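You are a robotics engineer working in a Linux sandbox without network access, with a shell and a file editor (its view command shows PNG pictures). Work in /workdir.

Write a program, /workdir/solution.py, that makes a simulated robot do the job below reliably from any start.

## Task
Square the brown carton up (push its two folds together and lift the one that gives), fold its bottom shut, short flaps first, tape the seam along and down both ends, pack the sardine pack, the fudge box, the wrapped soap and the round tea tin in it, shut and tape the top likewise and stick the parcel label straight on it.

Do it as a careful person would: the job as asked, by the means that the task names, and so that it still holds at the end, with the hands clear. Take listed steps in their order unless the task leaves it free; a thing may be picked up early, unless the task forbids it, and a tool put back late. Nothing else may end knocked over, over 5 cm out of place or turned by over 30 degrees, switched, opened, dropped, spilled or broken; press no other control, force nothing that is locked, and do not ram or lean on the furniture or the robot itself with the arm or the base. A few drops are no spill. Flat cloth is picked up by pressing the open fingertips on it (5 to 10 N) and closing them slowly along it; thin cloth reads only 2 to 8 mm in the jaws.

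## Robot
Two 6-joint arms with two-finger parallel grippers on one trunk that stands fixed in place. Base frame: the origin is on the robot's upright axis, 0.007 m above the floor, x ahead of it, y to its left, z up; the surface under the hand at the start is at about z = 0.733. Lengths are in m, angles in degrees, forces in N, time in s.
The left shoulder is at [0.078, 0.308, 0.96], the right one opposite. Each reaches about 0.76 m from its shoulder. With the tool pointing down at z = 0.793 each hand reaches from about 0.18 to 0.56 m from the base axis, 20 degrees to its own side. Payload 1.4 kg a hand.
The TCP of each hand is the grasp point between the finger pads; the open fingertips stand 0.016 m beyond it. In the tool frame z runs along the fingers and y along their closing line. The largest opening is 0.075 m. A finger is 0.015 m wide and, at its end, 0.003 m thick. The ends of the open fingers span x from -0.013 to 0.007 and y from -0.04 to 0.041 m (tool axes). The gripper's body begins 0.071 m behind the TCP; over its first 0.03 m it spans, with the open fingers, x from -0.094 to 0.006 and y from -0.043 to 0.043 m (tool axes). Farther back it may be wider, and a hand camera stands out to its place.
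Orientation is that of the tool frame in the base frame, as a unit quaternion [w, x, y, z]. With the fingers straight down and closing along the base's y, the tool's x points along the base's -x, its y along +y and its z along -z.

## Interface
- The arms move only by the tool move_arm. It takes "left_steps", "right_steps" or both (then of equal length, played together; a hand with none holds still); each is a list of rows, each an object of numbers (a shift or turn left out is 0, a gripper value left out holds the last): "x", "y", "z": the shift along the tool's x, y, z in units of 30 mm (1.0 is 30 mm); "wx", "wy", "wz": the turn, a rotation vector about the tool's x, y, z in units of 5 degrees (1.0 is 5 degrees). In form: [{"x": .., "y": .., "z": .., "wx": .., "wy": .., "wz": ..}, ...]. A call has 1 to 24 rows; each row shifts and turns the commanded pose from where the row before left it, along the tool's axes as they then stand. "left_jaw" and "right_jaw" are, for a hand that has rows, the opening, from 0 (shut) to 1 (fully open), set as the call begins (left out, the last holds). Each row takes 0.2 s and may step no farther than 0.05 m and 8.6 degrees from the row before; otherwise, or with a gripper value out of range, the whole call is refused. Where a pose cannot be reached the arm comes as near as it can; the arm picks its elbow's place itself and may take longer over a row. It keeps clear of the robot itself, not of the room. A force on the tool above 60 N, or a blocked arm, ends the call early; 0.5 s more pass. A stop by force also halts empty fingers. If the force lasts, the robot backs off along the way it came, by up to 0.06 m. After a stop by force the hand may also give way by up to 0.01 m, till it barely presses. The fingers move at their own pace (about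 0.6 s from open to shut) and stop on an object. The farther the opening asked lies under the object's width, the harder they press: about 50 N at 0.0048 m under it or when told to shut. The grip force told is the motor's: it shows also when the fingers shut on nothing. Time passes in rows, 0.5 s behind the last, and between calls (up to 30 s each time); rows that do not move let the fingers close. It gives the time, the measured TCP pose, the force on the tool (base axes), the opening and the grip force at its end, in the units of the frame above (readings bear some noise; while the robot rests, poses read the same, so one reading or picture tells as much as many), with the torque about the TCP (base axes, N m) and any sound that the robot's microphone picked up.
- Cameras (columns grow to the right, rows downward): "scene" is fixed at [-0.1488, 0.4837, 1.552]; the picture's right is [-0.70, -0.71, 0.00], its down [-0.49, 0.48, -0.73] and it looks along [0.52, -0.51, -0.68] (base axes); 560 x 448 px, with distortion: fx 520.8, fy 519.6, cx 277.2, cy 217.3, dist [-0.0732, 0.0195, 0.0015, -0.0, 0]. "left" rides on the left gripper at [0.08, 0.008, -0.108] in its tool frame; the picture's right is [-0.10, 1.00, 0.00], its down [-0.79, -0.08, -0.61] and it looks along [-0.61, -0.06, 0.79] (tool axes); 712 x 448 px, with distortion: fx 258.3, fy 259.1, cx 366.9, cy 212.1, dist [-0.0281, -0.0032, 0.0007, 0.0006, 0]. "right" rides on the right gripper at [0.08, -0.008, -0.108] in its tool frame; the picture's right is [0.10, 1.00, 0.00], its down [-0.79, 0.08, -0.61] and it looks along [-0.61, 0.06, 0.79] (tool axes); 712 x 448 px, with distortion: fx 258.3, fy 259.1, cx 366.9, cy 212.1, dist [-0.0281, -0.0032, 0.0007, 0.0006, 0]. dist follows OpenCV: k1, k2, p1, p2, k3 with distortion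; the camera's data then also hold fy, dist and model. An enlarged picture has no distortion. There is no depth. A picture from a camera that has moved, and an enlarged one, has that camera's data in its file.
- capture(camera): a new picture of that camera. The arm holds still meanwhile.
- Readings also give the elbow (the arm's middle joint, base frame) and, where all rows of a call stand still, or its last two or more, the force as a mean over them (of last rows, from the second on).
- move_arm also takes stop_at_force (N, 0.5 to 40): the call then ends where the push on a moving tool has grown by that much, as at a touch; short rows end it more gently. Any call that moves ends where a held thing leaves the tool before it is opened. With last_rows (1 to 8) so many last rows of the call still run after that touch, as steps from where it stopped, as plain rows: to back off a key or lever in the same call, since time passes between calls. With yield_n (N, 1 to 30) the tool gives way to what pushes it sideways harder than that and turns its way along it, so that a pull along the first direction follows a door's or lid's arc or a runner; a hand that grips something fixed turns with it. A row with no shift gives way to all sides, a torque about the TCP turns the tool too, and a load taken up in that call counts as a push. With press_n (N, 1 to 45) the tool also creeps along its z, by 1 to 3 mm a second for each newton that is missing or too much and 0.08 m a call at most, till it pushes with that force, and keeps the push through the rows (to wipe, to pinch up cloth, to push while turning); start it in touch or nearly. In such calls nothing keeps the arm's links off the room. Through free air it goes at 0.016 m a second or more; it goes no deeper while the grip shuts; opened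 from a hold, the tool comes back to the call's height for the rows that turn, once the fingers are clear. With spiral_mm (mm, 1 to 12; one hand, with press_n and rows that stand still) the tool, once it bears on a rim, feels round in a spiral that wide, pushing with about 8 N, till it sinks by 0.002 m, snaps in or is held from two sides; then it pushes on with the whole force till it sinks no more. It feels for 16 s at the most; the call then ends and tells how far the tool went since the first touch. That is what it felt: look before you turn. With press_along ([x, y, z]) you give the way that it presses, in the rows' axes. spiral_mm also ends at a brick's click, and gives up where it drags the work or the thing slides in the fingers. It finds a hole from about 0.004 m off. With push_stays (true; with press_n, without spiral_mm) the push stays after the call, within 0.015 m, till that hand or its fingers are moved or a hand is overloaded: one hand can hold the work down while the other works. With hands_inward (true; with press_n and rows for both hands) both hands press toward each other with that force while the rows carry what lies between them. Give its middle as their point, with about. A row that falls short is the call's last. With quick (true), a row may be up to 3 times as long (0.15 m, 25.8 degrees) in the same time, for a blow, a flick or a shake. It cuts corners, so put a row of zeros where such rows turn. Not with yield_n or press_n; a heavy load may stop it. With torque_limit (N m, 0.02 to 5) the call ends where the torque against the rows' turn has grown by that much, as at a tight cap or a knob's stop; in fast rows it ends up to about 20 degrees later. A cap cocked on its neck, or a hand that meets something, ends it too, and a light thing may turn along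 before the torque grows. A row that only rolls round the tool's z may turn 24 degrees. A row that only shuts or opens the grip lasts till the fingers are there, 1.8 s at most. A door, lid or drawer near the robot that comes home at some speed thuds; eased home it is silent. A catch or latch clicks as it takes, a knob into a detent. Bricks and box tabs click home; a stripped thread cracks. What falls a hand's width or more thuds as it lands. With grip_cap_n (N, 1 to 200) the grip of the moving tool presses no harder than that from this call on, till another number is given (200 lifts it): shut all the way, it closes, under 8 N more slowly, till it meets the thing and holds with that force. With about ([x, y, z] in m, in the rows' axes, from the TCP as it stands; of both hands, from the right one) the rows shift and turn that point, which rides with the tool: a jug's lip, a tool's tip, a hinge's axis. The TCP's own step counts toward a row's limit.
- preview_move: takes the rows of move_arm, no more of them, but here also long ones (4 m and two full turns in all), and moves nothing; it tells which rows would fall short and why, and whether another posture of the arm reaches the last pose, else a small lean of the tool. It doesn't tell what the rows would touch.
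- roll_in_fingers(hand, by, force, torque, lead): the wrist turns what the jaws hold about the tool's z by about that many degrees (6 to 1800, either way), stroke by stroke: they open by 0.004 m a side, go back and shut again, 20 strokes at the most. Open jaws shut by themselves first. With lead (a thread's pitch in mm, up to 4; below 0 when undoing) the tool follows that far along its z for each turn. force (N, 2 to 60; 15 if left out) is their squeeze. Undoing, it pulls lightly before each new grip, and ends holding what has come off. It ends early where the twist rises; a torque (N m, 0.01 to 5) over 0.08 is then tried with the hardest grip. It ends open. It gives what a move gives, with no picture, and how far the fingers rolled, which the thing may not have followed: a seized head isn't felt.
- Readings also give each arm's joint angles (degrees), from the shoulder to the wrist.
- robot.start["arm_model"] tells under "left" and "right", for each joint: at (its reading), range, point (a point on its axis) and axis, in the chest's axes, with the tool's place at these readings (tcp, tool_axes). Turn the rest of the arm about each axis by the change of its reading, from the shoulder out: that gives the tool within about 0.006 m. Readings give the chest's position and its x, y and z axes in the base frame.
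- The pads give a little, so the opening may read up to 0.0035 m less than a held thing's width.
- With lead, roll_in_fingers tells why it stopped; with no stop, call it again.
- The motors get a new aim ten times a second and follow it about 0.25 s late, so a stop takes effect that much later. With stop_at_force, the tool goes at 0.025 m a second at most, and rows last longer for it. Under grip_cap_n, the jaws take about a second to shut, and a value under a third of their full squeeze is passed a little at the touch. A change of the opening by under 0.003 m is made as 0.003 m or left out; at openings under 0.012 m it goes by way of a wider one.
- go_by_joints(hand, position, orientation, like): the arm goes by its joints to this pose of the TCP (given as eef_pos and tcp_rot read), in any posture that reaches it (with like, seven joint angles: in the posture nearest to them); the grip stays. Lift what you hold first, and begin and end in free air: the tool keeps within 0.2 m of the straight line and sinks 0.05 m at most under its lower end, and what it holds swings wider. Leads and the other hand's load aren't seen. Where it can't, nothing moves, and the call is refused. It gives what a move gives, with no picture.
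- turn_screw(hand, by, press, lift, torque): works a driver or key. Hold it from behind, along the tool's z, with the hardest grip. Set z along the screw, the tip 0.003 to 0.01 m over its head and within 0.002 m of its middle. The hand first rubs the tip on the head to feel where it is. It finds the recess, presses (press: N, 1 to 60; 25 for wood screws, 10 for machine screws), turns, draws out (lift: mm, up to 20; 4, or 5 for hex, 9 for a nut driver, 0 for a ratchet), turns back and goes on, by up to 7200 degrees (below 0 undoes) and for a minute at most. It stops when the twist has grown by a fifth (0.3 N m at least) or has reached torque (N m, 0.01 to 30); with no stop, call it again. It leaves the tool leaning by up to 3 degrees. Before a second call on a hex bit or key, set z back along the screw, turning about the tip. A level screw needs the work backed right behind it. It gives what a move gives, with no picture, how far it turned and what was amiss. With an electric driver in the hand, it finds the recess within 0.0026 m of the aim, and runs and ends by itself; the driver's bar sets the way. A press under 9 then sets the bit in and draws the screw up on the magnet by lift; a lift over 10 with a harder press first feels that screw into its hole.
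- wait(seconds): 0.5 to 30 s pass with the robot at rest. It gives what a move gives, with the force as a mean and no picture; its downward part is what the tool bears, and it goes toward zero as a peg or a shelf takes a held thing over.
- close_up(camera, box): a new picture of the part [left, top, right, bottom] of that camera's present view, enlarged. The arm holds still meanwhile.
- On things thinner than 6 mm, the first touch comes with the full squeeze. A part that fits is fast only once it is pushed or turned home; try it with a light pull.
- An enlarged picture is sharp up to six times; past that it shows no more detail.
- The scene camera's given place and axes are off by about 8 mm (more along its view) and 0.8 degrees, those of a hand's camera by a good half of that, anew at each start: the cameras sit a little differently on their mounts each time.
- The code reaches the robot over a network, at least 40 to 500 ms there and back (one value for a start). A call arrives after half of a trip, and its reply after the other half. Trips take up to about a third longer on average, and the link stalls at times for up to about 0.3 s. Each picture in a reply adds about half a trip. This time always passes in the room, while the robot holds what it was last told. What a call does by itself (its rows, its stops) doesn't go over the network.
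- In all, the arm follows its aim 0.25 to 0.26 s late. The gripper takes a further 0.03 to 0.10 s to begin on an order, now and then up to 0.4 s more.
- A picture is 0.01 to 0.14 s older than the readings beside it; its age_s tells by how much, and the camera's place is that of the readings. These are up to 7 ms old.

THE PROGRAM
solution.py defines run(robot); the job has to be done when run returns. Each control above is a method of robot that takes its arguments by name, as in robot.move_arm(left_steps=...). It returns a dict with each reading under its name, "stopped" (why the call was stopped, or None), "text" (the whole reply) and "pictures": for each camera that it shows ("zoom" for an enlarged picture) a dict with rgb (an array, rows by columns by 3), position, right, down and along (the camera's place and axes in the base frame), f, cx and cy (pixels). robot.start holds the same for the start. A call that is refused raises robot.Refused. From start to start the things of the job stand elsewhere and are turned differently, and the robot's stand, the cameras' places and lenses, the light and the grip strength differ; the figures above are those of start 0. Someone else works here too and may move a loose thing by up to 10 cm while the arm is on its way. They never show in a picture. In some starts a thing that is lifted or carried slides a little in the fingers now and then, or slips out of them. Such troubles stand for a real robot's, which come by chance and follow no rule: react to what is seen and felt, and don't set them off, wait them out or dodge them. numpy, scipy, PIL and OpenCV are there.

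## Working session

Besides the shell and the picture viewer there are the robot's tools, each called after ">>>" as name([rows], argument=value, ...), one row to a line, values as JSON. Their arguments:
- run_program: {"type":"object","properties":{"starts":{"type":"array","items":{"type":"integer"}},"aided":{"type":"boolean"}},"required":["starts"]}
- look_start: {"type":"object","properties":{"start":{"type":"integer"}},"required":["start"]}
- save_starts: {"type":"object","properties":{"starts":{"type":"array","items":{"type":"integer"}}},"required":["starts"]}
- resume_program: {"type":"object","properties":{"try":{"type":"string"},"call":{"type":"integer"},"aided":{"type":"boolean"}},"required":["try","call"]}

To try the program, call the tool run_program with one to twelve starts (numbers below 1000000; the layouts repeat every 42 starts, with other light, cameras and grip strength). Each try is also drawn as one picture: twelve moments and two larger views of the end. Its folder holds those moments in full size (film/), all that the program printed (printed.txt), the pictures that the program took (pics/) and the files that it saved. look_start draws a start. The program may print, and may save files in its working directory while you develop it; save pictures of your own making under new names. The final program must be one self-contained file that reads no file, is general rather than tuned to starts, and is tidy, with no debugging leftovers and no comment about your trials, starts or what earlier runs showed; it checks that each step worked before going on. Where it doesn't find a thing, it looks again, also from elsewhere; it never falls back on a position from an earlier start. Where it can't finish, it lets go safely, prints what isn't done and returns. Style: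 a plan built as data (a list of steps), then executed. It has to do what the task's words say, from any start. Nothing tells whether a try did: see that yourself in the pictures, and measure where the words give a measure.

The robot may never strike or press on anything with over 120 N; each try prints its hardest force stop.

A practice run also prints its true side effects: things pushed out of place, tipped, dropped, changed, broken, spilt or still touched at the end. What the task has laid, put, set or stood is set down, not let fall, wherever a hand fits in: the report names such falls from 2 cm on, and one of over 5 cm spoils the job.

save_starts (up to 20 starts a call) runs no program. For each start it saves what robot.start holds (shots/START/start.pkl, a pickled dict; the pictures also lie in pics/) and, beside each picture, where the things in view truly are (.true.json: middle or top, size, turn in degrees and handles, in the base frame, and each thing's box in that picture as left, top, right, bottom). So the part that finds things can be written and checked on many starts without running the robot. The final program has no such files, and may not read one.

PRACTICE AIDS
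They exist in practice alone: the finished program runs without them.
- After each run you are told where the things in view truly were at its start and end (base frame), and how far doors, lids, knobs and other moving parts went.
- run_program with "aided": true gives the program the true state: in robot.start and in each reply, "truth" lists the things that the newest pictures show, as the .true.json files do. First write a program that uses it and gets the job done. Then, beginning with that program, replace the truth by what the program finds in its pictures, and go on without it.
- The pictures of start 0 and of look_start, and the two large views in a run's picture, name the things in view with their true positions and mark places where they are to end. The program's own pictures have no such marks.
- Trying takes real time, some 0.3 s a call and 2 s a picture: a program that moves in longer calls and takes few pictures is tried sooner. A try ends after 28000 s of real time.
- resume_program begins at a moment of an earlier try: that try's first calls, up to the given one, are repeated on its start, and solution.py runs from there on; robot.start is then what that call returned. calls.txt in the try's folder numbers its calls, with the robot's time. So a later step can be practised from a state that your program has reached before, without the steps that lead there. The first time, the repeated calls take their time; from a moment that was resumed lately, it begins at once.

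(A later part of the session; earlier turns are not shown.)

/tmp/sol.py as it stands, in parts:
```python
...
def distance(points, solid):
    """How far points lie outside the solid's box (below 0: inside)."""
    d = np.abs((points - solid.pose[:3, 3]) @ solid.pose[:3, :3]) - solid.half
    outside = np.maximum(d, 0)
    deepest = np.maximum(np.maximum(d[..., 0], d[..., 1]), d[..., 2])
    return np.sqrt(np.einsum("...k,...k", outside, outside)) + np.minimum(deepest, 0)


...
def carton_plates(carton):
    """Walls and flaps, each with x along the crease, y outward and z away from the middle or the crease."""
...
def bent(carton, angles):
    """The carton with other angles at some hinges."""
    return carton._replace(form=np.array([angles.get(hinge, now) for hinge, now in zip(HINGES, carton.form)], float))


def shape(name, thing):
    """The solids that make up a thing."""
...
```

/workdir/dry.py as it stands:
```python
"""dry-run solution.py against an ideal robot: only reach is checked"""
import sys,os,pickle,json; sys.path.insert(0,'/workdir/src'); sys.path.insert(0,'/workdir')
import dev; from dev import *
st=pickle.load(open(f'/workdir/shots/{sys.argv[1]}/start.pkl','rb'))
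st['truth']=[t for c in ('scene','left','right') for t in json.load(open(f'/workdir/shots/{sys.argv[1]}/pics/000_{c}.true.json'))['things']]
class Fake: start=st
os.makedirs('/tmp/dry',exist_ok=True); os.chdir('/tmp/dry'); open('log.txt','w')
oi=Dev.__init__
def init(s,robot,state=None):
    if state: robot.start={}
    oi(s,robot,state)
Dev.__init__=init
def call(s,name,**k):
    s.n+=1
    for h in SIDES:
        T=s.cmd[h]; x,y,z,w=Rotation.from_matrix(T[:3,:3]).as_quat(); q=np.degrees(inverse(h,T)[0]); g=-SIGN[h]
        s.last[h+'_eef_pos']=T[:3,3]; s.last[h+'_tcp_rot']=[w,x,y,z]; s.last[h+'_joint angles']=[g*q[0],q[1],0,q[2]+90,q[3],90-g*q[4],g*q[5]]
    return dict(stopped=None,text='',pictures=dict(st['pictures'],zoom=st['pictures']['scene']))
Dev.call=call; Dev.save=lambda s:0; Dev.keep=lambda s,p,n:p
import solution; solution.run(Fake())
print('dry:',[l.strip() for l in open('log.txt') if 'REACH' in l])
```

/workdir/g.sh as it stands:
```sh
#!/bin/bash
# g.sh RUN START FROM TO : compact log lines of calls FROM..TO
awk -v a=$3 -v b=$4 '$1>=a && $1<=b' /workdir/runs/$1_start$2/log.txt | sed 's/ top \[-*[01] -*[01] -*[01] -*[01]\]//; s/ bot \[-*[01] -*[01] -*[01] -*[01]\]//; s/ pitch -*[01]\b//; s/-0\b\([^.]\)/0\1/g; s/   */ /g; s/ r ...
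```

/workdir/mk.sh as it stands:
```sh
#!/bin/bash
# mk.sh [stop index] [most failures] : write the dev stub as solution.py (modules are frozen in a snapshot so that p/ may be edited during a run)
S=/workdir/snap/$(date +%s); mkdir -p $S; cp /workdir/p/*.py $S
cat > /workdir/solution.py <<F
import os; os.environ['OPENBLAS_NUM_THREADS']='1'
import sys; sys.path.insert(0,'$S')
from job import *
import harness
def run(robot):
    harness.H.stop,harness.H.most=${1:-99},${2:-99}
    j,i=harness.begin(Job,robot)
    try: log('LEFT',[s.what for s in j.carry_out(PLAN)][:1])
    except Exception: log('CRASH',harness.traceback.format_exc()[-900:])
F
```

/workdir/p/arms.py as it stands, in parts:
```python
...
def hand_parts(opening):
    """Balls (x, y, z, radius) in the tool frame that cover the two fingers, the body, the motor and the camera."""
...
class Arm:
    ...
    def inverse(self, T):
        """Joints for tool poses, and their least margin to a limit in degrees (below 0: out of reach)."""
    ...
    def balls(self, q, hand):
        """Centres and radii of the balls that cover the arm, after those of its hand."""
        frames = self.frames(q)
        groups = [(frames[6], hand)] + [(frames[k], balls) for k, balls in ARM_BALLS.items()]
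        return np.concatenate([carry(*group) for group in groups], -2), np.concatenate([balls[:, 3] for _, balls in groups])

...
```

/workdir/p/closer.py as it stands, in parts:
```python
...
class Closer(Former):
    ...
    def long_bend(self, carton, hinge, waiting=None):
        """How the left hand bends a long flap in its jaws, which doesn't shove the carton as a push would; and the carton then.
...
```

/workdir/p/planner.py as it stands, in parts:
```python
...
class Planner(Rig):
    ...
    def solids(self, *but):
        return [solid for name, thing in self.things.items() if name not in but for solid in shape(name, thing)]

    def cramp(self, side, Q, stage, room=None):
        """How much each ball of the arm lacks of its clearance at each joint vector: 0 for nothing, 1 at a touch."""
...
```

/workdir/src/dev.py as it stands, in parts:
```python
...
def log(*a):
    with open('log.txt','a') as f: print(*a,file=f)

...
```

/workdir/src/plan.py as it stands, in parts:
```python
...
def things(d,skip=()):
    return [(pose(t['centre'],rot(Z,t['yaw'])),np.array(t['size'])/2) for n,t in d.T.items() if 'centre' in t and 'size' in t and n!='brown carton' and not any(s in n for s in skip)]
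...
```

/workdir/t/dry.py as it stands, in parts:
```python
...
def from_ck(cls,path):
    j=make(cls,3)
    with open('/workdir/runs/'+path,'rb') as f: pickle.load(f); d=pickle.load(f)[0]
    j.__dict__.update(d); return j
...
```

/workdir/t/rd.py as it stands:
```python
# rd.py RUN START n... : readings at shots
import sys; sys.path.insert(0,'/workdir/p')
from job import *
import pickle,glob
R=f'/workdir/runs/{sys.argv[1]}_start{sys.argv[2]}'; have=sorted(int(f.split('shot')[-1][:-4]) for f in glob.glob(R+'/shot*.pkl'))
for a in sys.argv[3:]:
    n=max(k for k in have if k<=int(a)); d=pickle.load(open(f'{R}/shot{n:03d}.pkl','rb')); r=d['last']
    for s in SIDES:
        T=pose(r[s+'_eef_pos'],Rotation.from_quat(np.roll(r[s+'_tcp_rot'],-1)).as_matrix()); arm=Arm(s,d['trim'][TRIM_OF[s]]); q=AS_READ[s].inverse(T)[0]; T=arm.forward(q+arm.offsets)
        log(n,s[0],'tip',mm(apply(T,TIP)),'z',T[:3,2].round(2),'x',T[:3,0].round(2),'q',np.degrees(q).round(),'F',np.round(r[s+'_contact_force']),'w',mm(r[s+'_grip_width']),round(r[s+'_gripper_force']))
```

View /workdir/v/a.png

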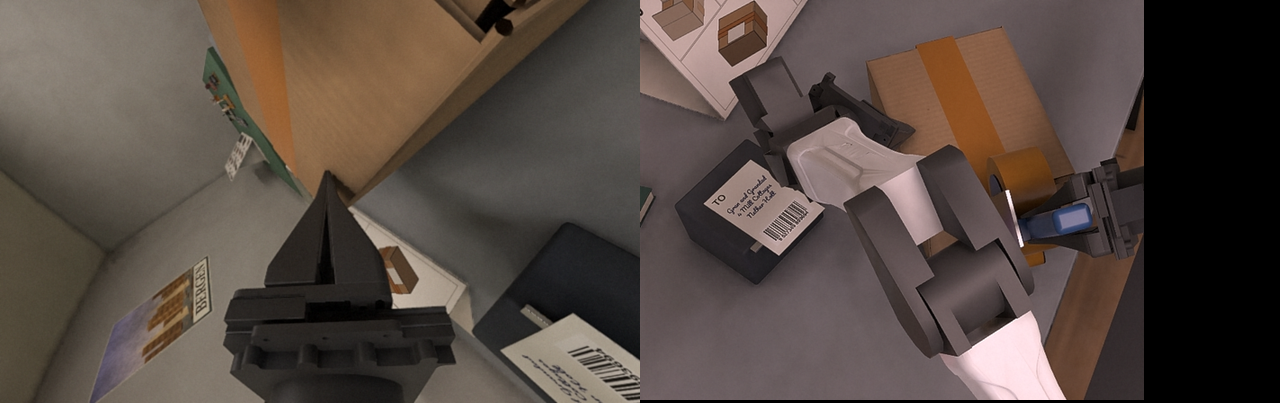

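```bash
cd /workdir; W=200 ./g.sh 092 9 975 1012 | cut -c1-200; cd t; python3 rd.py 092 9 1001 1008; cat ob.py | head -30; grep -H leant ../runs/0[89]*/log.txt | awk -F: '{print $1}' | uniq -c
```

```text
975 (116 116) TRUE [398 -198 51] yaw 117 c 89 top [128 0 105 1]
983 see 0.82/0.82 533 [399 -198 50] yaw 117 c 89 top [76 0 62 2] ERR [1 0 -2] -0.4
983 STEP 18 fold_short | sim 1378 wall 1525 cpu 120
989 see 0.83/0.83 533 [399 -198 50] yaw 117 c 89 top [76 0 62 2] ERR [1 0 -2] -0.3
989 long (back top) ((left 3.17 margin 9 lack [0 0 0 0.1 0.6 0] q [-66 10 33 -22 3 -1]) (right 4.38 margin 30 lack [0 1 0 1] q [3 25 7 58 45 79]))
995 see 0.85/0.85 494 [399 -199 52] yaw 117 c 89 top [77 0 65 2] ERR [1 -1 0] -0.7 [-1 0 -1 2 1 0 0 0 0]
1002 call move_arm None (the right forearm leant on something, up to 4 N)
1003 call move_arm None (the right forearm leant on something, up to 5 N)
1004 call move_arm None (the right forearm leant on something, up to 6 N)
1005 call move_arm None (the right forearm leant on something, up to 8 N)
1006 call move_arm None (the right forearm leant on something, up to 6 N)
1008 (bent 3 [0 0 -2] [1 -2 -5]) TRUE [399 -198 52] yaw 117 c 89 top [88 71 89 0]
1011 see 0.79/0.79 190 [400 -197 51] yaw 116 c 89 top [89 70 90 0] ERR [0 1 -1] -0.5
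995 l tip [280 -157 971] z [0.43 -0.84 -0.34] x [-0.15 0.3 -0.94] q [-66 9 34 -24 3 2] F [1 1 -4] w 50 0
995 r tip [277 -373 960] z [0.58 0.68 -0.45] x [0.63 -0.03 0.77] q [-69 9 43 80 52 71] F [1 -1 2] w 0 41
1008 l tip [340 -140 865] z [0.12 -0.99 -0.1] x [-0.95 -0.09 -0.31] q [-42 48 32 -73 -40 -63] F [-7 4 9] w 3 55
1008 r tip [417 -124 937] z [-0.06 0.72 -0.69] x [-0.21 0.67 0.71] q [3 26 9 56 46 80] F [-1 1 -4] w 0 42
# ob.py RUN START n... : overlay the arms' ball model on shots
from common import *
from job import *
R=f'/workdir/runs/{sys.argv[1]}_start{sys.argv[2]}'; I=[]
for a in sys.argv[3:]:
    d=pickle.load(open(f'{R}/shot{int(a):03d}.pkl','rb')); r=d['last']; p=d['pic']
    qs={s:AS_READ[s].inverse(pose(r[s+'_eef_pos'],Rotation.from_quat(np.roll(r[s+'_tcp_rot'],-1)).as_matrix()))[0] for s in SIDES}
    cam=min(SIDES,key=lambda s:np.linalg.norm(np.array(r[s+'_eef_pos'])-p['position'])); cam=cam if np.linalg.norm(np.array(r[cam+'_eef_pos'])-p['position'])<.2 else 'scene'
    eye=trimmed_eye(Shot(cam,p,qs,{}),d['trim']); v=View(p,eye,np.eye(6)*1e-3,[],None); K=2
    img=cv2.resize(np.clip(p['rgb']*1.6,0,255).astype(np.uint8),None,fx=K,fy=K,interpolation=cv2.INTER_CUBIC)
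    for s in SIDES:
        arm=Arm(s,d['trim'][TRIM_OF[s]]); c,rad=arm.balls(qs[s]+arm.offsets,np.vstack(hand_parts(r[s+'_grip_width'])))
        z=apply(inv(eye),c)[:,2]
        for (u,w),zz,rr in zip(v.project(c,eye),z,rad):
            if zz>rr+.01 and abs(u)<3000 and abs(w)<3000 and rr>.014: cv2.circle(img,(int(u*K),int(w*K)),int(K*p['f']*rr/math.sqrt(zz*zz-rr*rr)),(255,0,0) if s=='left' else (0,255,0),1,cv2.LINE_AA)
    I.append(img)
sheet(I,2)
      3 ../runs/086_start0/log.txt
     12 ../runs/086_start4/log.txt
      6 ../runs/086_start8/log.txt
      4 ../runs/090_start7/log.txt
      5 ../runs/092_start9/log.txt
```

```bash
cd /workdir; sed -n 262,276p p/former.py; cd t; python3 ob.py 092 9 1008; grep -h 'long (' ../runs/09[0-2]*/log.txt | grep -E 'right|\(r ' | sed 's/  */ /g' | cut -c1-200
```

```text
        Alone, it must hold the carton over its middle, or that swings down. It may leave by slipping out backwards, with the jaws just loose."""
        lean, flip, off, skew = grid(range(-70, 71, 10), (0, 180), np.linspace(-1, 1, 7), (0, -12, -24) if alone else [0]).T
        plates = [carton_plates(carton) for carton in cartons]
        flaps = [P.pop(hinge) for P in plates]
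        at, turns = np.outer(off * (flaps[0].half[0] - (0.02 if slip_out else 0.035)), X) + (FLAP / 2 - 0.018) * Z, rot(Y, 180 + lean) @ rot(Z, flip)
        entry, held, out = pose(at, rot(X, skew) @ turns), pose(at, turns), pose(0.055 * Z - 0.015 * turns[:, :, 2])
        solids, rests = self.solids("carton"), [list(P.values()) for P in plates]
        stages = [Stage(flaps[0].pose @ out @ entry, PINCH, solids + rests[0] + flaps[:1]), Stage(flaps[0].pose @ entry, PINCH, solids, rests[0])]
        stages += [Stage(flap.pose @ held, CARD, solids, rest) for flap, rest in zip(flaps[1:], rests[1:])]
        leaving = (held @ pose(-0.075 * Z), LOOSE) if slip_out else (out @ held, PINCH)
        stages.append(Stage(flaps[-1].pose @ leaving[0], leaving[1], solids + rests[-1] + flaps[-1:] * slip_out))
        stages[:len(others)] = [stage._replace(other=q) for stage, q in zip(stages, others)]
        lever = at[:, 0] - apply(inv(flaps[-1].pose), sheared(cartons[-1], 90).pose[:3, 3])[0]
        return self.choose(side, stages, 0.5 * off ** 2 + (lean / 80) ** 2 + (skew / 30) ** 2 + alone * (lever / 0.07) ** 4)

362 long (front bottom) ((l 1.6) (right 4.23 margin 12 lack [0 0.9 0 0.9] q [5 24 -10 76 46 75]))
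394 long (front bottom) ((l 2.1) (right 6.75 margin 7 lack [0 1.1 0 1.1] q [-1 28 -18 81 46 72]))
406 long (back bottom) ((l 2.2) (right 5.97 margin 3 lack [0 1 0 1] q [-1 27 -13 83 45 70]))
1182 long (back top) ((left 2.54 margin 13 lack [0 0 0 0 0.5 0] q [-62 10 34 -24 -3 -1]) (right 3.96 margin 28 lack [0 0.9 0 0.9] q [3 30 2 58 46 74]))
399 long (front bottom) ((l 1.4) (right 4.72 margin 9 lack [0 1 0 1] q [2 20 -7 79 46 71]))
436 long (front bottom) ((l 1.4) (right 4.57 margin 9 lack [0 0.9 0 0.9] q [2 20 -7 79 46 71]))
1035 long (front top) ((left 3.2 margin 3 lack [0 0 0 0 0.3 0.1] q [-37 20 18 -14 -27 11]) (right 2.62 margin 19 lack [0 0.8 0 0.8] q [-2 22 10 69 44 70]))
288 long (back bottom) ((l 2.5) (right 2.82 margin 9 lack [0 0.7 0 0.7] q [2 22 -4 76 46 69]))
360 long (back bottom) ((l 2.5) (right 3.06 margin 13 lack [0 0.8 0 0.8] q [2 13 4 75 45 77]))
342 long (front bottom) ((l 1.7) (right 5.18 margin 5 lack [0 0.9 0 0.9] q [2 23 -9 82 46 67]))
912 long (front top) ((left 3.61 margin 14 lack [0 0 0 0.4 0.8 0] q [-38 20 11 2 -22 13]) (r 2.4))
379 long (front bottom) ((l 1.7) (right 4.86 margin 5 lack [0 0.9 0 0.9] q [5 27 -16 83 46 68]))
417 long (front bottom) ((l 1.7) (right 4.83 margin 6 lack [0 0.9 0 0.9] q [5 27 -15 82 46 68]))
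457 long (front bottom) ((l 1.8) (right 4.93 margin 6 lack [0 0.9 0 0.9] q [5 28 -16 82 46 69]))
285 long (front bottom) ((l 1.6) (right 5.17 margin 5 lack [0 0.9 0 0.9] q [5 36 -25 81 46 72]))
320 long (back bottom) ((l 2.4) (right 3.78 margin 4 lack [0 0.7 0 0.7] q [-1 14 4 84 44 68]))
963 long (back top) ((left 2.52 margin 13 lack [0 0 0 0 0.5 0] q [-62 12 31 -22 -1 -3]) (right 4.03 margin 27 lack [0 0.9 0 0.9] q [2 28 4 61 46 70]))
416 long (front bottom) ((l 1.8) (right 5.89 margin 5 lack [0 1 0 1] q [-4 24 -10 83 46 64]))
475 long (front bottom) ((l 2.3) (right 5.79 margin 7 lack [0 1 0 1] q [-2 27 -15 81 46 76]))
513 long (front bottom) ((l 2.2) (right 5.75 margin 7 lack [0 1 0 1] q [-2 27 -16 81 46 76]))
1163 long (front top) ((left 2.94 margin 7 lack [0 0 0 0 0.4 0.4] q [-37 21 18 -18 -20 7]) (right 2.85 margin 12 lack [0 0.7 0 0.7] q [-2 31 -3 76 44 65]))
311 long (back bottom) ((left 2.67 margin 26 lack [0 0 0 0.1 0.6 0] q [-39 7 14 1 -22 9]) (right 3.58 margin 6 lack [0 0.7 0 0.7] q [0 13 2 82 45 69]))
1017 long (front top) ((left 3.46 margin 4 lack [0 0 0 0 0.5 0] q [-39 13 26 -18 -19 8]) (r 2.5))
310 long (front bottom) ((l 1.7) (right 4.33 margin 11 lack [0 0.9 0 0.9] q [5 24 -11 77 46 73]))
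989 long (back top) ((left 3.17 margin 9 lack [0 0 0 0.1 0.6 0] q [-66 10 33 -22 3 -1]) (right 4.38 margin 30 lack [0 1 0 1] q [3 25 7 58 45 79]))
```

View /workdir/v/a.png

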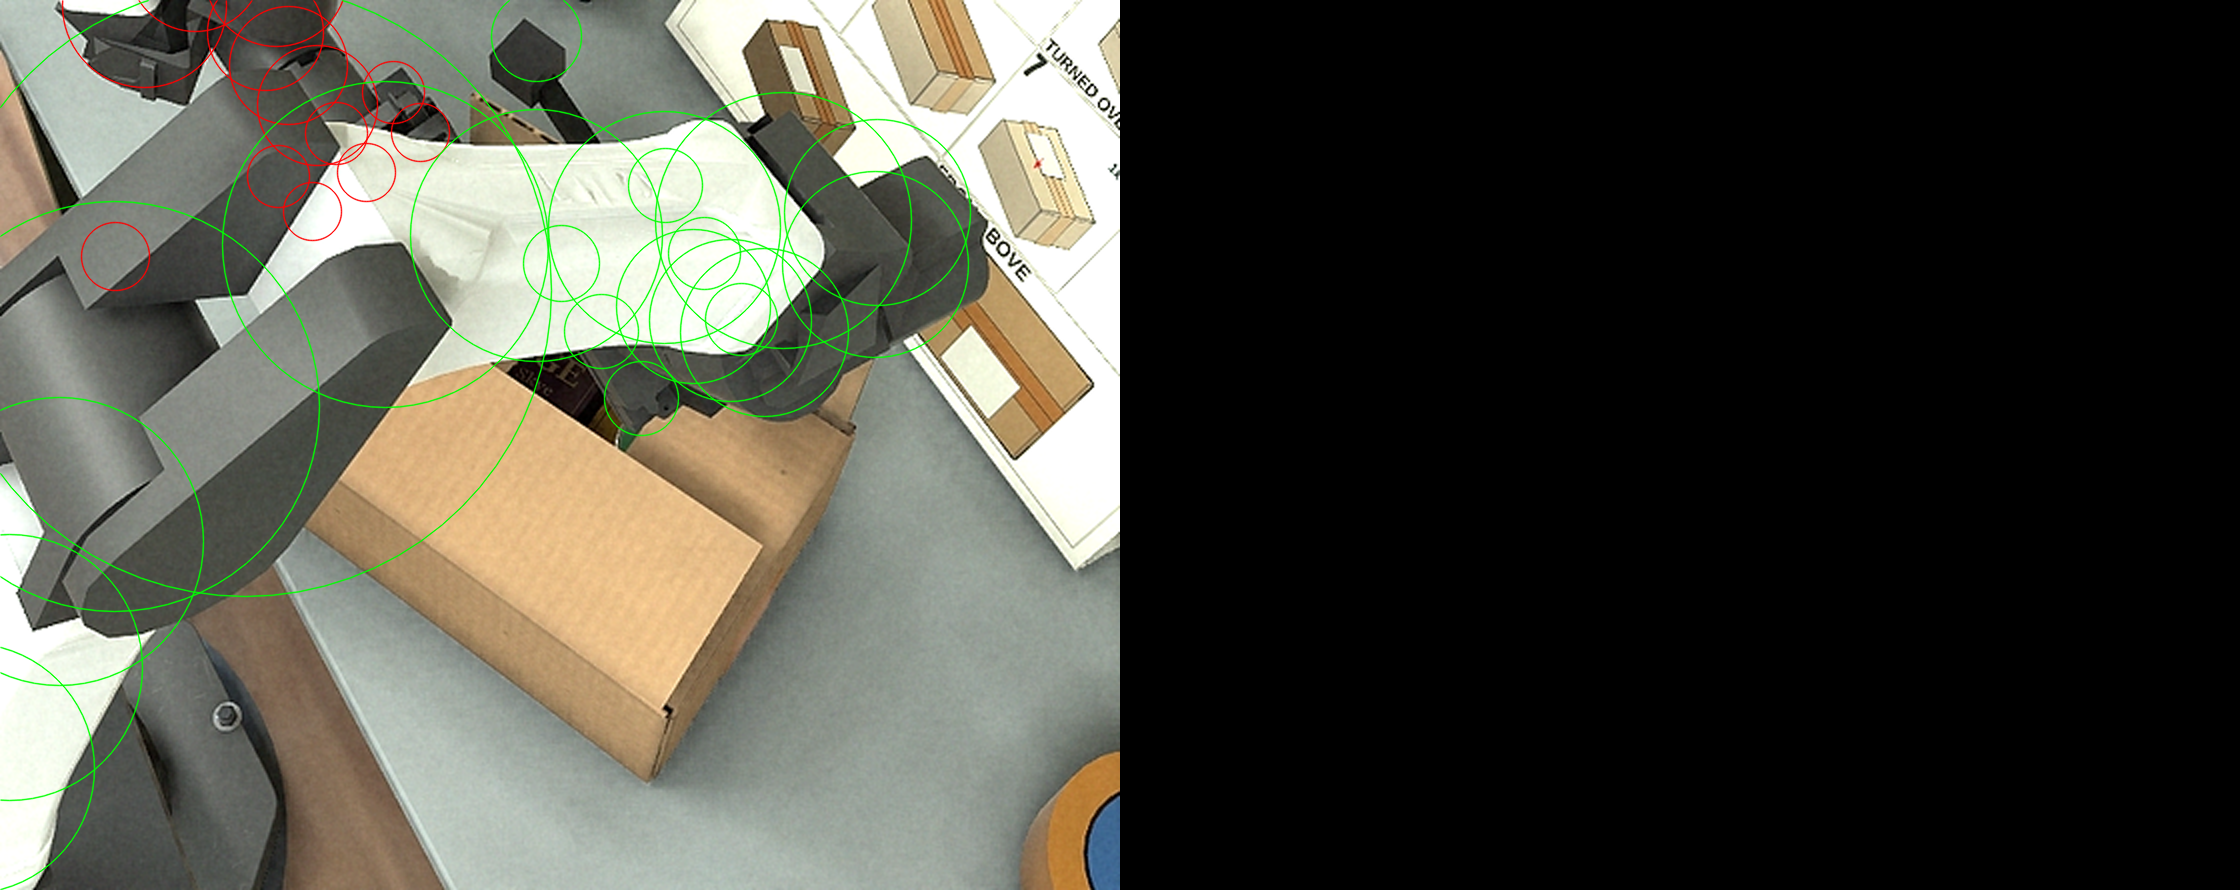

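```bash
cd /workdir/t; grep -h leant ../runs/090_start7/log.txt | cut -c1-90; cat > /tmp/a.py <<'E'
import sys; sys.path.insert(0,'/workdir/t')
from dry import *
from job import *
import re
for r,n,h in [('092_start9',983,('back','top')),('090_start7',1176,('back','top')),('092_start12',957,('back','top')),('092_start1',906,('front','top')),('092_start12',314,('back','bottom')),('092_start10',373,('front','bottom'))]:
    j=from_ck(Job,r+f'/ck{n:04d}.pkl'); (p,b),c=j.long_bend(j.carton,h)
    qr=j.arms['right'].inverse(b.poses[1])[0]; H=np.vstack(hand_parts(0)); cr,rr=j.arms['right'].balls(qr,H); N=len(H)
    log(r,h,why(p,b),np.degrees(qr).round())
    for k in (1,2,3):
        ql=j.arms['left'].inverse(p.poses[k])[0]; cl,rl=j.arms['left'].balls(ql,H)
        D=np.linalg.norm(cr[:,None]-cl,axis=2)-rr[:,None]-rl
        a,bb=np.unravel_index(D[N:].argmin(),D[N:].shape); a2,b2=np.unravel_index(D[:N].argmin(),D[:N].shape)
        log('   ',k,'arm ball',a,'left',bb-N,mm(D[N:].min()),'| hand',a2-N,b2-N,mm(D[:N].min()))
    log('    things',{k:int(mm(min((distance(cr[N-8:],s)-rr[N-8:]).min() for s in shape(k,t)))) for k,t in j.things.items() if k in('leaflet','carton')}, 'lack ball',j.cramp('right',qr,Stage(None,0,j.solids('carton'),[carton_plates(bent(j.carton,{h:50}))[w,h[1]] for w in LONG])).argmax()-N)
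E
python3 /tmp/a.py | sed 's/  */ /g' | cut -c1-260
```

```text
1198   call move_arm None (the right forearm leant on something, up to 5 N)
1199   call move_arm None (the right forearm leant on something, up to 5 N)
1200   call move_arm None (the right forearm leant on something, up to 6 N)
1201   call move_arm None (the right forearm leant on something, up to 7 N)
092_start9 (back top) ((left 3.13 margin 10 lack [0 0 0 0.1 0.6 0] q [-66 10 33 -22 2 -1]) (right 4.37 margin 30 lack [0 1 0 1] q [3 25 7 58 45 79])) [3 35 17 39 45 78]
 1 arm ball 1 left -10 135 | hand -14 -37 99
 2 arm ball 8 left -33 159 | hand -1 -27 71
 3 arm ball 8 left -21 166 | hand -20 -35 69
 things carton:0 leaflet:183 lack ball 10
090_start7 (back top) ((left 2.54 margin 13 lack [0 0 0 0 0.5 0] q [-62 10 34 -24 -3 -1]) (right 3.93 margin 28 lack [0 0.9 0 0.9] q [3 30 2 58 46 74])) [3 40 11 39 46 74]
 1 arm ball 1 left -10 151 | hand -1 -30 92
 2 arm ball 8 left -21 160 | hand -1 -27 67
 3 arm ball 8 left -21 167 | hand -22 -35 67
 things carton:2 leaflet:218 lack ball -14
092_start12 (back top) ((left 2.52 margin 12 lack [0 0 0 0 0.5 0] q [-62 12 31 -22 -1 -3]) (right 4.04 margin 27 lack [0 0.9 0 0.9] q [2 28 4 61 46 70])) [2 38 14 42 46 70]
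 1 arm ball 1 left -10 134 | hand -1 -30 91
 2 arm ball 8 left -21 162 | hand -1 -27 67
 3 arm ball 8 left -21 169 | hand -22 -35 67
 things carton:2 leaflet:248 lack ball -14
092_start1 (front top) ((left 3.61 margin 14 lack [0 0 0 0.4 0.8 0] q [-38 20 11 2 -22 13]) (r 2.4)) [-1 35 18 46 45 62]
 1 arm ball 10 left -25 186 | hand -36 -26 103
 2 arm ball 8 left -15 168 | hand -1 -15 71
 3 arm ball 8 left -27 169 | hand -36 -23 51
 things carton:7 leaflet:214 lack ball -11
092_start12 (back bottom) ((l 2.4) (right 3.75 margin 4 lack [0 0.7 0 0.7] q [-1 14 4 84 44 68])) [-1 19 21 62 44 68]
 1 arm ball 10 left -25 182 | hand -36 -26 93
 2 arm ball 10 left -25 174 | hand -36 -25 71
 3 arm ball 10 left -37 173 | hand -38 -25 45
 things carton:6 leaflet:340 lack ball -7
092_start10 (front bottom) ((l 1.7) (right 4.86 margin 5 lack [0 0.9 0 0.9] q [5 27 -16 83 46 68])) [5 31 2 61 46 68]
 1 arm ball 7 left -10 104 | hand -1 -30 97
 2 arm ball 7 left -10 139 | hand -1 -27 71
 3 arm ball 8 left -21 172 | hand -22 -35 69
 things carton:4 leaflet:320 lack ball -14
```

```bash
cd /workdir/t; timeout 560 python3 smoke.py 2>&1 | grep -v '^ ' | cut -c1-150 | tail -32; cd ..; ./mk.sh 99 7
```

```text
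lay_handy ok; pack the fingers met something on their way to the sardine pack; open_up ok; square ok; square ok; crease_short ok; fold_short ok; fold_
```

>>> run_program(starts=[3,11,10,4,13,14,15,16,17,18,19,1], aided=true)

```text
start 3: the program ran to its end; ended at 1911 s after 1165 calls; force stops 0; side effects: none; picture: runs/095_start3/film.png
truly, at the start (base frame, m): brown carton middle [0.308, -0.283, 0.743], turned -82.0 degrees; sardine pack middle [0.36, 0.131, 0.754], turned 136.0 degrees; brown carton inside top [0.264, -0.289, 0.83], turned -82.0 degrees; fudge box middle [0.373, -0.08, 0.759], turned -121.0 degrees; wrapped soap middle [0.287, -0.016, 0.755], turned 72.0 degrees; round tea tin middle [0.508, 0.089, 0.76], turned -80.0 degrees; parcel label middle [0.537, -0.078, 0.816], turned -112.0 degrees; brown carton left bottom flap middle [0.214, -0.26, 0.75], turned to 0.0 degrees (shut 90.0, open 0.0); brown carton front bottom flap middle [0.215, -0.295, 0.743], turned to 0.0 degrees (shut 90.0, open 0.0); brown carton left wall middle [0.303, -0.248, 0.75], turned to 2.0 degrees (shut 90.0, open 0.0); brown carton back bottom flap middle [0.238, -0.464, 0.753], turned to 0.0 degrees (shut 90.0, open 0.0); brown carton left top flap middle [0.392, -0.236, 0.75], turned to 0.0 degrees (shut 90.0, open 0.0); brown carton back wall middle [0.331, -0.451, 0.753], turned to 178.0 degrees (shut 90.0, open 0.0); brown carton front top flap middle [0.401, -0.27, 0.743], turned to 0.0 degrees (shut 90.0, open 0.0); brown carton right bottom flap middle [0.247, -0.498, 0.746], turned to -0.0 degrees (shut 90.0, open 0.0); brown carton right wall middle [0.336, -0.486, 0.746], turned to 2.0 degrees (shut 90.0, open 0.0)
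truly, at the end (base frame, m): brown carton middle [0.345, -0.308, 0.878], turned -45.0 degrees; sardine pack middle [0.36, 0.131, 0.754], turned 136.0 degrees; brown carton inside top [0.407, -0.247, 0.922], turned -45.0 degrees; fudge box middle [0.445, 0.026, 0.759], turned -46.0 degrees; wrapped soap middle [0.29, 0.045, 0.755], turned 123.0 degrees; parcel label middle [0.538, -0.076, 0.816], turned -113.0 degrees; brown carton front bottom flap middle [0.376, -0.277, 0.928], turned to 90.2 degrees (shut 90.0, open 0.0); brown carton left bottom flap middle [0.352, -0.191, 0.924], turned to 90.0 degrees (shut 90.0, open 0.0); brown carton right bottom flap middle [0.463, -0.303, 0.924], turned to 90.0 degrees (shut 90.0, open 0.0); brown carton back bottom flap middle [0.438, -0.216, 0.928], turned to 90.3 degrees (shut 90.0, open 0.0); brown carton left wall middle [0.321, -0.161, 0.878], turned to 89.6 degrees (shut 90.0, open 0.0); brown carton front top flap middle [0.346, -0.307, 0.784], turned to 1.2 degrees (shut 90.0, open 0.0); brown carton right wall middle [0.493, -0.333, 0.878], turned to 89.6 degrees (shut 90.0, open 0.0); brown carton back wall middle [0.469, -0.186, 0.878], turned to 90.4 degrees (shut 90.0, open 0.0); brown carton left top flap middle [0.322, -0.161, 0.788], turned to 0.4 degrees (shut 90.0, open 0.0); brown carton right top flap middle [0.493, -0.333, 0.788], turned to 0.7 degrees (shut 90.0, open 0.0)
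truly, parts that move: brown carton left bottom flap turns from 90 (shut) to 0 (open) degrees: 0 at the start, -0.9 to 142.3 on the way, 90 at the end; brown carton front bottom flap turns from 90 (shut) to 0 (open) degrees: 0 at the start, 0 to 90.3 on the way, 90.2 at the end; brown carton left wall turns from 90 (shut) to 0 (open) degrees: 2 at the start, 2 to 134.7 on the way, 89.6 at the end; brown carton back bottom flap turns from 90 (shut) to 0 (open) degrees: 0 at the start, -17 to 90.3 on the way, 90.3 at the end; brown carton left top flap turns from 90 (shut) to 0 (open) degrees: 0 at the start, -0.6 to 2.1 on the way, 0.4 at the end; brown carton back wall turns from 90 (shut) to 0 (open) degrees: 178 at the start, 45.3 to 178 on the way, 90.4 at the end; brown carton front top flap turns from 90 (shut) to 0 (open) degrees: 0 at the start, -1.4 to 3.1 on the way, 1.2 at the end; brown carton right bottom flap turns from 90 (shut) to 0 (open) degrees: -0 at the start, -1 to 130.8 on the way, 90 at the end
Could not fold the long bottom flaps: the long flaps sprang back too far.
Could not set the carton handy for taping: the carton is not where it was put.
Could not tape the bottom: the tape gun's roller left its way.
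Could not tape the bottom: the tape gun's roller left its way.
Could not tape the bottom: the tape gun's roller left its way.
Could not tape the bottom: the tape gun's roller left its way.

start 11: the program ran to its end; ended at 2818 s after 1861 calls; force stops 0; side effects: none; picture: runs/095_start11/film.png
truly, at the start (base frame, m): sardine pack middle [0.382, 0.255, 0.746], turned -39.0 degrees; brown carton inside top [0.455, -0.103, 0.82], turned -84.0 degrees; fudge box middle [0.406, 0.13, 0.75], turned -41.0 degrees; wrapped soap middle [0.509, 0.232, 0.745], turned 94.0 degrees; round tea tin middle [0.312, 0.078, 0.751], turned 33.0 degrees; parcel label middle [0.598, 0.173, 0.807], turned -84.0 degrees; brown carton left bottom flap middle [0.406, -0.072, 0.741], turned to 0.0 degrees (shut 90.0, open 0.0); brown carton front bottom flap middle [0.406, -0.108, 0.734], turned to 0.0 degrees (shut 90.0, open 0.0); brown carton left wall middle [0.496, -0.063, 0.741], turned to 2.0 degrees (shut 90.0, open 0.0); brown carton back bottom flap middle [0.423, -0.277, 0.744], turned to 0.0 degrees (shut 90.0, open 0.0); brown carton right bottom flap middle [0.43, -0.311, 0.737], turned to -0.0 degrees (shut 90.0, open 0.0); brown carton back wall middle [0.516, -0.267, 0.744], turned to 178.0 degrees (shut 90.0, open 0.0); brown carton left top flap middle [0.585, -0.054, 0.741], turned to 0.0 degrees (shut 90.0, open 0.0); brown carton front top flap middle [0.592, -0.089, 0.734], turned to 0.0 degrees (shut 90.0, open 0.0); brown carton right wall middle [0.519, -0.303, 0.737], turned to 2.0 degrees (shut 90.0, open 0.0); label feeder middle [0.624, 0.175, 0.769], turned -84.0 degrees
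truly, at the end (base frame, m): brown carton middle [0.522, -0.14, 0.784], turned -54.0 degrees; parcel label middle [0.598, 0.173, 0.807], turned -84.0 degrees; brown carton back top flap middle [0.417, -0.217, 0.835], turned to 90.2 degrees (shut 90.0, open 0.0); brown carton back wall middle [0.382, -0.243, 0.784], turned to 90.1 degrees (shut 90.0, open 0.0); brown carton right top flap middle [0.498, -0.255, 0.831], turned to 90.0 degrees (shut 90.0, open 0.0); brown carton left top flap middle [0.405, -0.128, 0.831], turned to 89.9 degrees (shut 90.0, open 0.0); brown carton left wall middle [0.38, -0.093, 0.784], turned to 89.9 degrees (shut 90.0, open 0.0); brown carton right wall middle [0.524, -0.29, 0.784], turned to 89.9 degrees (shut 90.0, open 0.0); brown carton front top flap middle [0.487, -0.166, 0.835], turned to 90.2 degrees (shut 90.0, open 0.0); label feeder middle [0.624, 0.175, 0.769], turned -84.0 degrees; blue tape gun middle [0.556, -0.557, 0.761], turned 26.0 degrees
truly, parts that move: brown carton left bottom flap turns from 90 (shut) to 0 (open) degrees: 0 at the start, -2.3 to 136 on the way, 89.7 at the end; brown carton front bottom flap turns from 90 (shut) to 0 (open) degrees: 0 at the start, -3.6 to 90.3 on the way, 90 at the end; brown carton left wall turns from 90 (shut) to 0 (open) degrees: 2 at the start, 2 to 135 on the way, 89.9 at the end; brown carton back bottom flap turns from 90 (shut) to 0 (open) degrees: 0 at the start, -17.2 to 90.3 on the way, 90 at the end; brown carton right bottom flap turns from 90 (shut) to 0 (open) degrees: -0 at the start, -0.8 to 134.6 on the way, 89.7 at the end; brown carton back wall turns from 90 (shut) to 0 (open) degrees: 178 at the start, 45 to 178 on the way, 90.1 at the end; brown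 carton left top flap turns from 90 (shut) to 0 (open) degrees: 0 at the start, -3.3 to 119 on the way, 89.9 at the end; brown carton front top flap turns from 90 (shut) to 0 (open) degrees: 0 at the start, -3.5 to 90.3 on the way, 90.2 at the end
Could not tape the bottom: the tape gun's roller left its way.
Could not tape the bottom: the tape gun's roller left its way.
Could not pack the fudge box: the fudge box did not get down to its place.
Could not tape the top: a pose was out of reach.
Could not tape the top: the tape gun's roller left its way.
Could not tape the top: the tape gun's roller left its way.
Could not set the carton handy for taping: the carton is not where it was put.

start 10: the program ran to its end; ended at 1210 s after 886 calls; force stops 0; side effects: gift gun is still touched; picture: runs/095_start10/film.png
truly, at the start (base frame, m): brown carton middle [0.467, -0.163, 0.742], turned -55.0 degrees; sardine pack middle [0.395, 0.126, 0.755], turned 79.0 degrees; brown carton inside top [0.43, -0.188, 0.829], turned -55.0 degrees; fudge box middle [0.271, 0.103, 0.758], turned 62.0 degrees; wrapped soap middle [0.321, 0.257, 0.755], turned 180.0 degrees; round tea tin middle [0.405, 0.012, 0.761], turned 96.0 degrees; parcel label middle [0.517, 0.122, 0.816], turned -54.0 degrees; brown carton left bottom flap middle [0.373, -0.186, 0.749], turned to 0.0 degrees (shut 90.0, open 0.0); brown carton front bottom flap middle [0.39, -0.217, 0.742], turned to 0.0 degrees (shut 90.0, open 0.0); brown carton left wall middle [0.447, -0.134, 0.749], turned to 2.0 degrees (shut 90.0, open 0.0); brown carton left top flap middle [0.52, -0.082, 0.749], turned to 0.0 degrees (shut 90.0, open 0.0); brown carton front top flap middle [0.544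, -0.109, 0.742], turned to 0.0 degrees (shut 90.0, open 0.0); brown carton back bottom flap middle [0.488, -0.356, 0.752], turned to 0.0 degrees (shut 90.0, open 0.0); brown carton back wall middle [0.565, -0.302, 0.752], turned to 178.0 degrees (shut 90.0, open 0.0); brown carton right bottom flap middle [0.511, -0.382, 0.745], turned to -0.0 degrees (shut 90.0, open 0.0); brown carton back top flap middle [0.641, -0.248, 0.752], turned to 0.0 degrees (shut 90.0, open 0.0)
truly, at the end (base frame, m): brown carton middle [0.355, -0.249, 0.877], turned -49.0 degrees; sardine pack middle [0.423, 0.225, 0.755], turned -91.0 degrees; brown carton inside top [0.42, -0.191, 0.922], turned -49.0 degrees; fudge box middle [0.27, 0.105, 0.758], turned 62.0 degrees; wrapped soap middle [0.321, 0.257, 0.755], turned 180.0 degrees; round tea tin middle [0.27, 0.027, 0.761], turned 129.0 degrees; parcel label middle [0.517, 0.122, 0.816], turned -54.0 degrees; blue tape gun middle [0.268, -0.035, 1.008], turned -49.0 degrees; brown carton left wall middle [0.339, -0.099, 0.877], turned to 90.7 degrees (shut 90.0, open 0.0); brown carton left bottom flap middle [0.368, -0.131, 0.924], turned to 90.0 degrees (shut 90.0, open 0.0); brown carton back bottom flap middle [0.452, -0.161, 0.927], turned to 90.3 degrees (shut 90.0, open 0.0); brown carton front bottom flap middle [0.388, -0.22, 0.927], turned to 90.2 degrees (shut 90.0, open 0.0); brown carton left top flap middle [0.339, -0.099, 0.787], turned to 0.3 degrees (shut 90.0, open 0.0); brown carton back wall middle [0.484, -0.132, 0.877], turned to 89.3 degrees (shut 90.0, open 0.0); brown carton right bottom flap middle [0.471, -0.25, 0.924], turned to 90.0 degrees (shut 90.0, open 0.0); brown carton front top flap middle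 [0.356, -0.248, 0.783], turned to 1.5 degrees (shut 90.0, open 0.0)
truly, parts that move: brown carton left bottom flap turns from 90 (shut) to 0 (open) degrees: 0 at the start, 0 to 139.5 on the way, 90 at the end; brown carton front bottom flap turns from 90 (shut) to 0 (open) degrees: 0 at the start, -0.8 to 90.3 on the way, 90.2 at the end; brown carton left wall turns from 90 (shut) to 0 (open) degrees: 2 at the start, 2 to 135 on the way, 90.7 at the end; brown carton left top flap turns from 90 (shut) to 0 (open) degrees: 0 at the start, 0 to 1.2 on the way, 0.3 at the end; brown carton front top flap turns from 90 (shut) to 0 (open) degrees: 0 at the start, -2 to 2.6 on the way, 1.5 at the end; brown carton back bottom flap turns from 90 (shut) to 0 (open) degrees: 0 at the start, -16.4 to 90.3 on the way, 90.3 at the end; brown carton back wall turns from 90 (shut) to 0 (open) degrees: 178 at the start, 45 to 178 on the way, 89.3 at the end; brown carton right bottom flap turns from 90 (shut) to 0 (open) degrees: -0 at the start, -0.8 to 128.2 on the way, 90 at the end
Could not lay the flat carton handy: stopped in row 6 (left hand): the held thing left the tool; the commanded pose is now the measured one.
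Could not open the carton and stand it up: a fingertip met something above the table.
Could not fold the long bottom flaps: the long flaps sprang back too far.
Could not fold the long bottom flaps: the long flaps sprang back too far.
Could not set the carton handy for taping: the left hand was held up.
Could not tape the bottom: stopped in row 5 (right hand): the held thing left the tool; the commanded pose is now the measured one.
Could not tape the bottom: the tape did not stick all along.

start 4: the program ran to its end; ended at 2199 s after 1437 calls; force stops 0; side effects: none; picture: runs/095_start4/film.png
truly, at the start (base frame, m): brown carton middle [0.371, -0.158, 0.751], turned -95.0 degrees; sardine pack middle [0.264, 0.197, 0.763], turned -78.0 degrees; brown carton inside top [0.327, -0.154, 0.838], turned -95.0 degrees; fudge box middle [0.458, 0.225, 0.767], turned 163.0 degrees; wrapped soap middle [0.337, 0.0, 0.763], turned 1.0 degrees; round tea tin middle [0.233, 0.04, 0.77], turned -100.0 degrees; parcel label middle [0.519, 0.09, 0.825], turned -95.0 degrees; brown carton left bottom flap middle [0.285, -0.115, 0.758], turned to 0.0 degrees (shut 90.0, open 0.0); brown carton front bottom flap middle [0.278, -0.149, 0.751], turned to 0.0 degrees (shut 90.0, open 0.0); brown carton left wall middle [0.374, -0.123, 0.758], turned to 2.0 degrees (shut 90.0, open 0.0); brown carton back bottom flap middle [0.262, -0.318, 0.761], turned to 0.0 degrees (shut 90.0, open 0.0); brown carton left top flap middle [0.464, -0.131, 0.758], turned to 0.0 degrees (shut 90.0, open 0.0); brown carton front top flap middle [0.464, -0.166, 0.751], turned to 0.0 degrees (shut 90.0, open 0.0); brown carton back wall middle [0.355, -0.327, 0.761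], turned to 178.0 degrees (shut 90.0, open 0.0); brown carton right bottom flap middle [0.263, -0.354, 0.754], turned to -0.0 degrees (shut 90.0, open 0.0); brown carton right wall middle [0.352, -0.362, 0.754], turned to 2.0 degrees (shut 90.0, open 0.0)
truly, at the end (base frame, m): brown carton middle [0.479, -0.144, 0.802], turned -52.0 degrees; parcel label middle [0.414, -0.196, 0.854], turned -142.0 degrees; brown carton back top flap middle [0.376, -0.224, 0.852], turned to 90.2 degrees (shut 90.0, open 0.0); brown carton back wall middle [0.342, -0.251, 0.802], turned to 90.1 degrees (shut 90.0, open 0.0); brown carton right top flap middle [0.459, -0.26, 0.849], turned to 89.9 degrees (shut 90.0, open 0.0); brown carton left top flap middle [0.363, -0.135, 0.849], turned to 89.9 degrees (shut 90.0, open 0.0); brown carton left wall middle [0.336, -0.101, 0.802], turned to 89.9 degrees (shut 90.0, open 0.0); brown carton front top flap middle [0.445, -0.171, 0.852], turned to 90.2 degrees (shut 90.0, open 0.0); label feeder middle [0.545, 0.087, 0.787], turned -95.0 degrees; brown carton right wall middle [0.486, -0.294, 0.802], turned to 89.9 degrees (shut 90.0, open 0.0); brown carton back bottom flap middle [0.376, -0.224, 0.751], turned to 90.0 degrees (shut 90.0, open 0.0); blue tape gun middle [0.341, -0.62, 0.778], turned 12.0 degrees
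truly, parts that move: brown carton left bottom flap turns from 90 (shut) to 0 (open) degrees: 0 at the start, -2 to 139.6 on the way, 89.7 at the end; brown carton front bottom flap turns from 90 (shut) to 0 (open) degrees: 0 at the start, 0 to 90.3 on the way, 90 at the end; brown carton left wall turns from 90 (shut) to 0 (open) degrees: 2 at the start, 2 to 135 on the way, 89.9 at the end; brown carton back bottom flap turns from 90 (shut) to 0 (open) degrees: 0 at the start, -18.4 to 90.3 on the way, 90 at the end; brown carton left top flap turns from 90 (shut) to 0 (open) degrees: 0 at the start, 0 to 118.1 on the way, 89.9 at the end; brown carton front top flap turns from 90 (shut) to 0 (open) degrees: 0 at the start, -5.1 to 90.3 on the way, 90.2 at the end; brown carton back wall turns from 90 (shut) to 0 (open) degrees: 178 at the start, 45 to 178 on the way, 90.1 at the end; brown carton right bottom flap turns from 90 (shut) to 0 (open) degrees: -0 at the start, -0.6 to 130.5 on the way, 89.7 at the end
Could not set the carton handy for taping: the carton is not where it was put.
Could not set the carton handy for taping: the carton is not where it was put.
Could not tape the top: stopped in row 6 (right hand): the held thing left the tool; the commanded pose is now the measured one.

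start 13: the program ran to its end; ended at 2331 s after 1388 calls; force stops 0; side effects: none; picture: runs/095_start13/film.png
truly, at the start (base frame, m): brown carton middle [0.499, -0.191, 0.741], turned -110.0 degrees; sardine pack middle [0.428, 0.185, 0.752], turned 80.0 degrees; brown carton inside top [0.457, -0.176, 0.828], turned -110.0 degrees; fudge box middle [0.329, 0.064, 0.757], turned -62.0 degrees; wrapped soap middle [0.54, 0.133, 0.754], turned -97.0 degrees; round tea tin middle [0.453, 0.032, 0.757], turned -163.0 degrees; parcel label middle [0.617, 0.043, 0.814], turned -90.0 degrees; brown carton back bottom flap middle [0.354, -0.319, 0.751], turned to 0.0 degrees (shut 90.0, open 0.0); brown carton front bottom flap middle [0.411, -0.159, 0.741], turned to 0.0 degrees (shut 90.0, open 0.0); brown carton left bottom flap middle [0.427, -0.128, 0.748], turned to 0.0 degrees (shut 90.0, open 0.0); brown carton back wall middle [0.442, -0.351, 0.751], turned to 178.0 degrees (shut 90.0, open 0.0); brown carton left wall middle [0.511, -0.158, 0.748], turned to 2.0 degrees (shut 90.0, open 0.0); brown carton back top flap middle [0.53, -0.383, 0.751], turned to 0.0 degrees (shut 90.0, open 0.0); brown carton front top flap middle [0.588, -0.223, 0.741], turned to 0.0 degrees (shut 90.0, open 0.0); brown carton left top flap middle [0.596, -0.189, 0.748], turned to 0.0 degrees (shut 90.0, open 0.0); label feeder middle [0.643, 0.043, 0.777], turned -90.0 degrees
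truly, at the end (base frame, m): brown carton middle [0.382, -0.306, 0.876], turned -45.0 degrees; sardine pack middle [0.428, 0.185, 0.752], turned 80.0 degrees; brown carton inside top [0.443, -0.244, 0.92], turned -45.0 degrees; fudge box middle [0.329, 0.064, 0.757], turned -62.0 degrees; wrapped soap middle [0.54, 0.133, 0.754], turned -97.0 degrees; round tea tin middle [0.423, 0.075, 0.757], turned -134.0 degrees; parcel label middle [0.617, 0.043, 0.814], turned -90.0 degrees; brown carton front bottom flap middle [0.413, -0.275, 0.926], turned to 90.2 degrees (shut 90.0, open 0.0); brown carton right bottom flap middle [0.499, -0.3, 0.922], turned to 90.0 degrees (shut 90.0, open 0.0); brown carton left bottom flap middle [0.388, -0.188, 0.922], turned to 90.0 degrees (shut 90.0, open 0.0); brown carton back bottom flap middle [0.474, -0.213, 0.926], turned to 90.3 degrees (shut 90.0, open 0.0); brown carton right wall middle [0.53, -0.33, 0.876], turned to 90.0 degrees (shut 90.0, open 0.0); brown carton front top flap middle [0.382, -0.305, 0.782], turned to 0.6 degrees (shut 90.0, open 0.0); brown carton left wall middle [0.357, -0.158, 0.876], turned to 90.0 degrees (shut 90.0, open 0.0); brown carton back wall middle [0.505, -0.183, 0.876], turned to 90.0 degrees (shut 90.0, open 0.0); brown carton right top flap middle [0.53, -0.331, 0.786], turned to -0.0 degrees (shut 90.0, open 0.0)
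truly, parts that move: brown carton back bottom flap turns from 90 (shut) to 0 (open) degrees: 0 at the start, -16.8 to 90.3 on the way, 90.3 at the end; brown carton front bottom flap turns from 90 (shut) to 0 (open) degrees: 0 at the start, -1.5 to 90.3 on the way, 90.2 at the end; brown carton left bottom flap turns from 90 (shut) to 0 (open) degrees: 0 at the start, -1.2 to 135.9 on the way, 90 at the end; brown carton back wall turns from 90 (shut) to 0 (open) degrees: 178 at the start, 45 to 178 on the way, 90 at the end; brown carton left wall turns from 90 (shut) to 0 (open) degrees: 2 at the start, 2 to 135 on the way, 90 at the end; brown carton back top flap turns from 90 (shut) to 0 (open) degrees: 0 at the start, -0.2 to 1.7 on the way, 0.3 at the end; brown carton front top flap turns from 90 (shut) to 0 (open) degrees: 0 at the start, -0.2 to 1.3 on the way, 0.6 at the end; brown carton left top flap turns from 90 (shut) to 0 (open) degrees: 0 at the start, 0 to 0.8 on the way, 0.6 at the end
Could not square the carton: the carton did not stay square.
Could not tape the bottom: the right hand was held up.
Could not tape the bottom: the tape gun's roller left its way.
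Could not tape the bottom: the tape gun's roller left its way.
Could not tape the bottom: the tape gun's roller left its way.

start 14: the program ran to its end; ended at 2548 s after 1482 calls; force stops 0; side effects: none; picture: runs/095_start14/film.png
truly, at the start (base frame, m): brown carton middle [0.408, -0.089, 0.749], turned -79.0 degrees; sardine pack middle [0.274, 0.285, 0.762], turned -163.0 degrees; brown carton inside top [0.364, -0.097, 0.836], turned -79.0 degrees; fudge box middle [0.275, 0.154, 0.766], turned 172.0 degrees; wrapped soap middle [0.399, 0.206, 0.76], turned -60.0 degrees; round tea tin middle [0.358, 0.077, 0.767], turned 110.0 degrees; parcel label middle [0.502, 0.267, 0.822], turned -97.0 degrees; brown carton left bottom flap middle [0.313, -0.071, 0.756], turned to 0.0 degrees (shut 90.0, open 0.0); brown carton front bottom flap middle [0.316, -0.107, 0.749], turned to 0.0 degrees (shut 90.0, open 0.0); brown carton left wall middle [0.401, -0.055, 0.756], turned to 2.0 degrees (shut 90.0, open 0.0); brown carton back bottom flap middle [0.348, -0.273, 0.759], turned to 0.0 degrees (shut 90.0, open 0.0); brown carton back wall middle [0.44, -0.256, 0.759], turned to 178.0 degrees (shut 90.0, open 0.0); brown carton right bottom flap middle [0.358, -0.307, 0.752], turned to -0.0 degrees (shut 90.0, open 0.0); brown carton left top flap middle [0.49, -0.038, 0.756], turned to 0.0 degrees (shut 90.0, open 0.0); brown carton front top flap middle [0.5, -0.072, 0.749], turned to 0.0 degrees (shut 90.0, open 0.0); brown carton right wall middle [0.446, -0.291, 0.752], turned to 2.0 degrees (shut 90.0, open 0.0)
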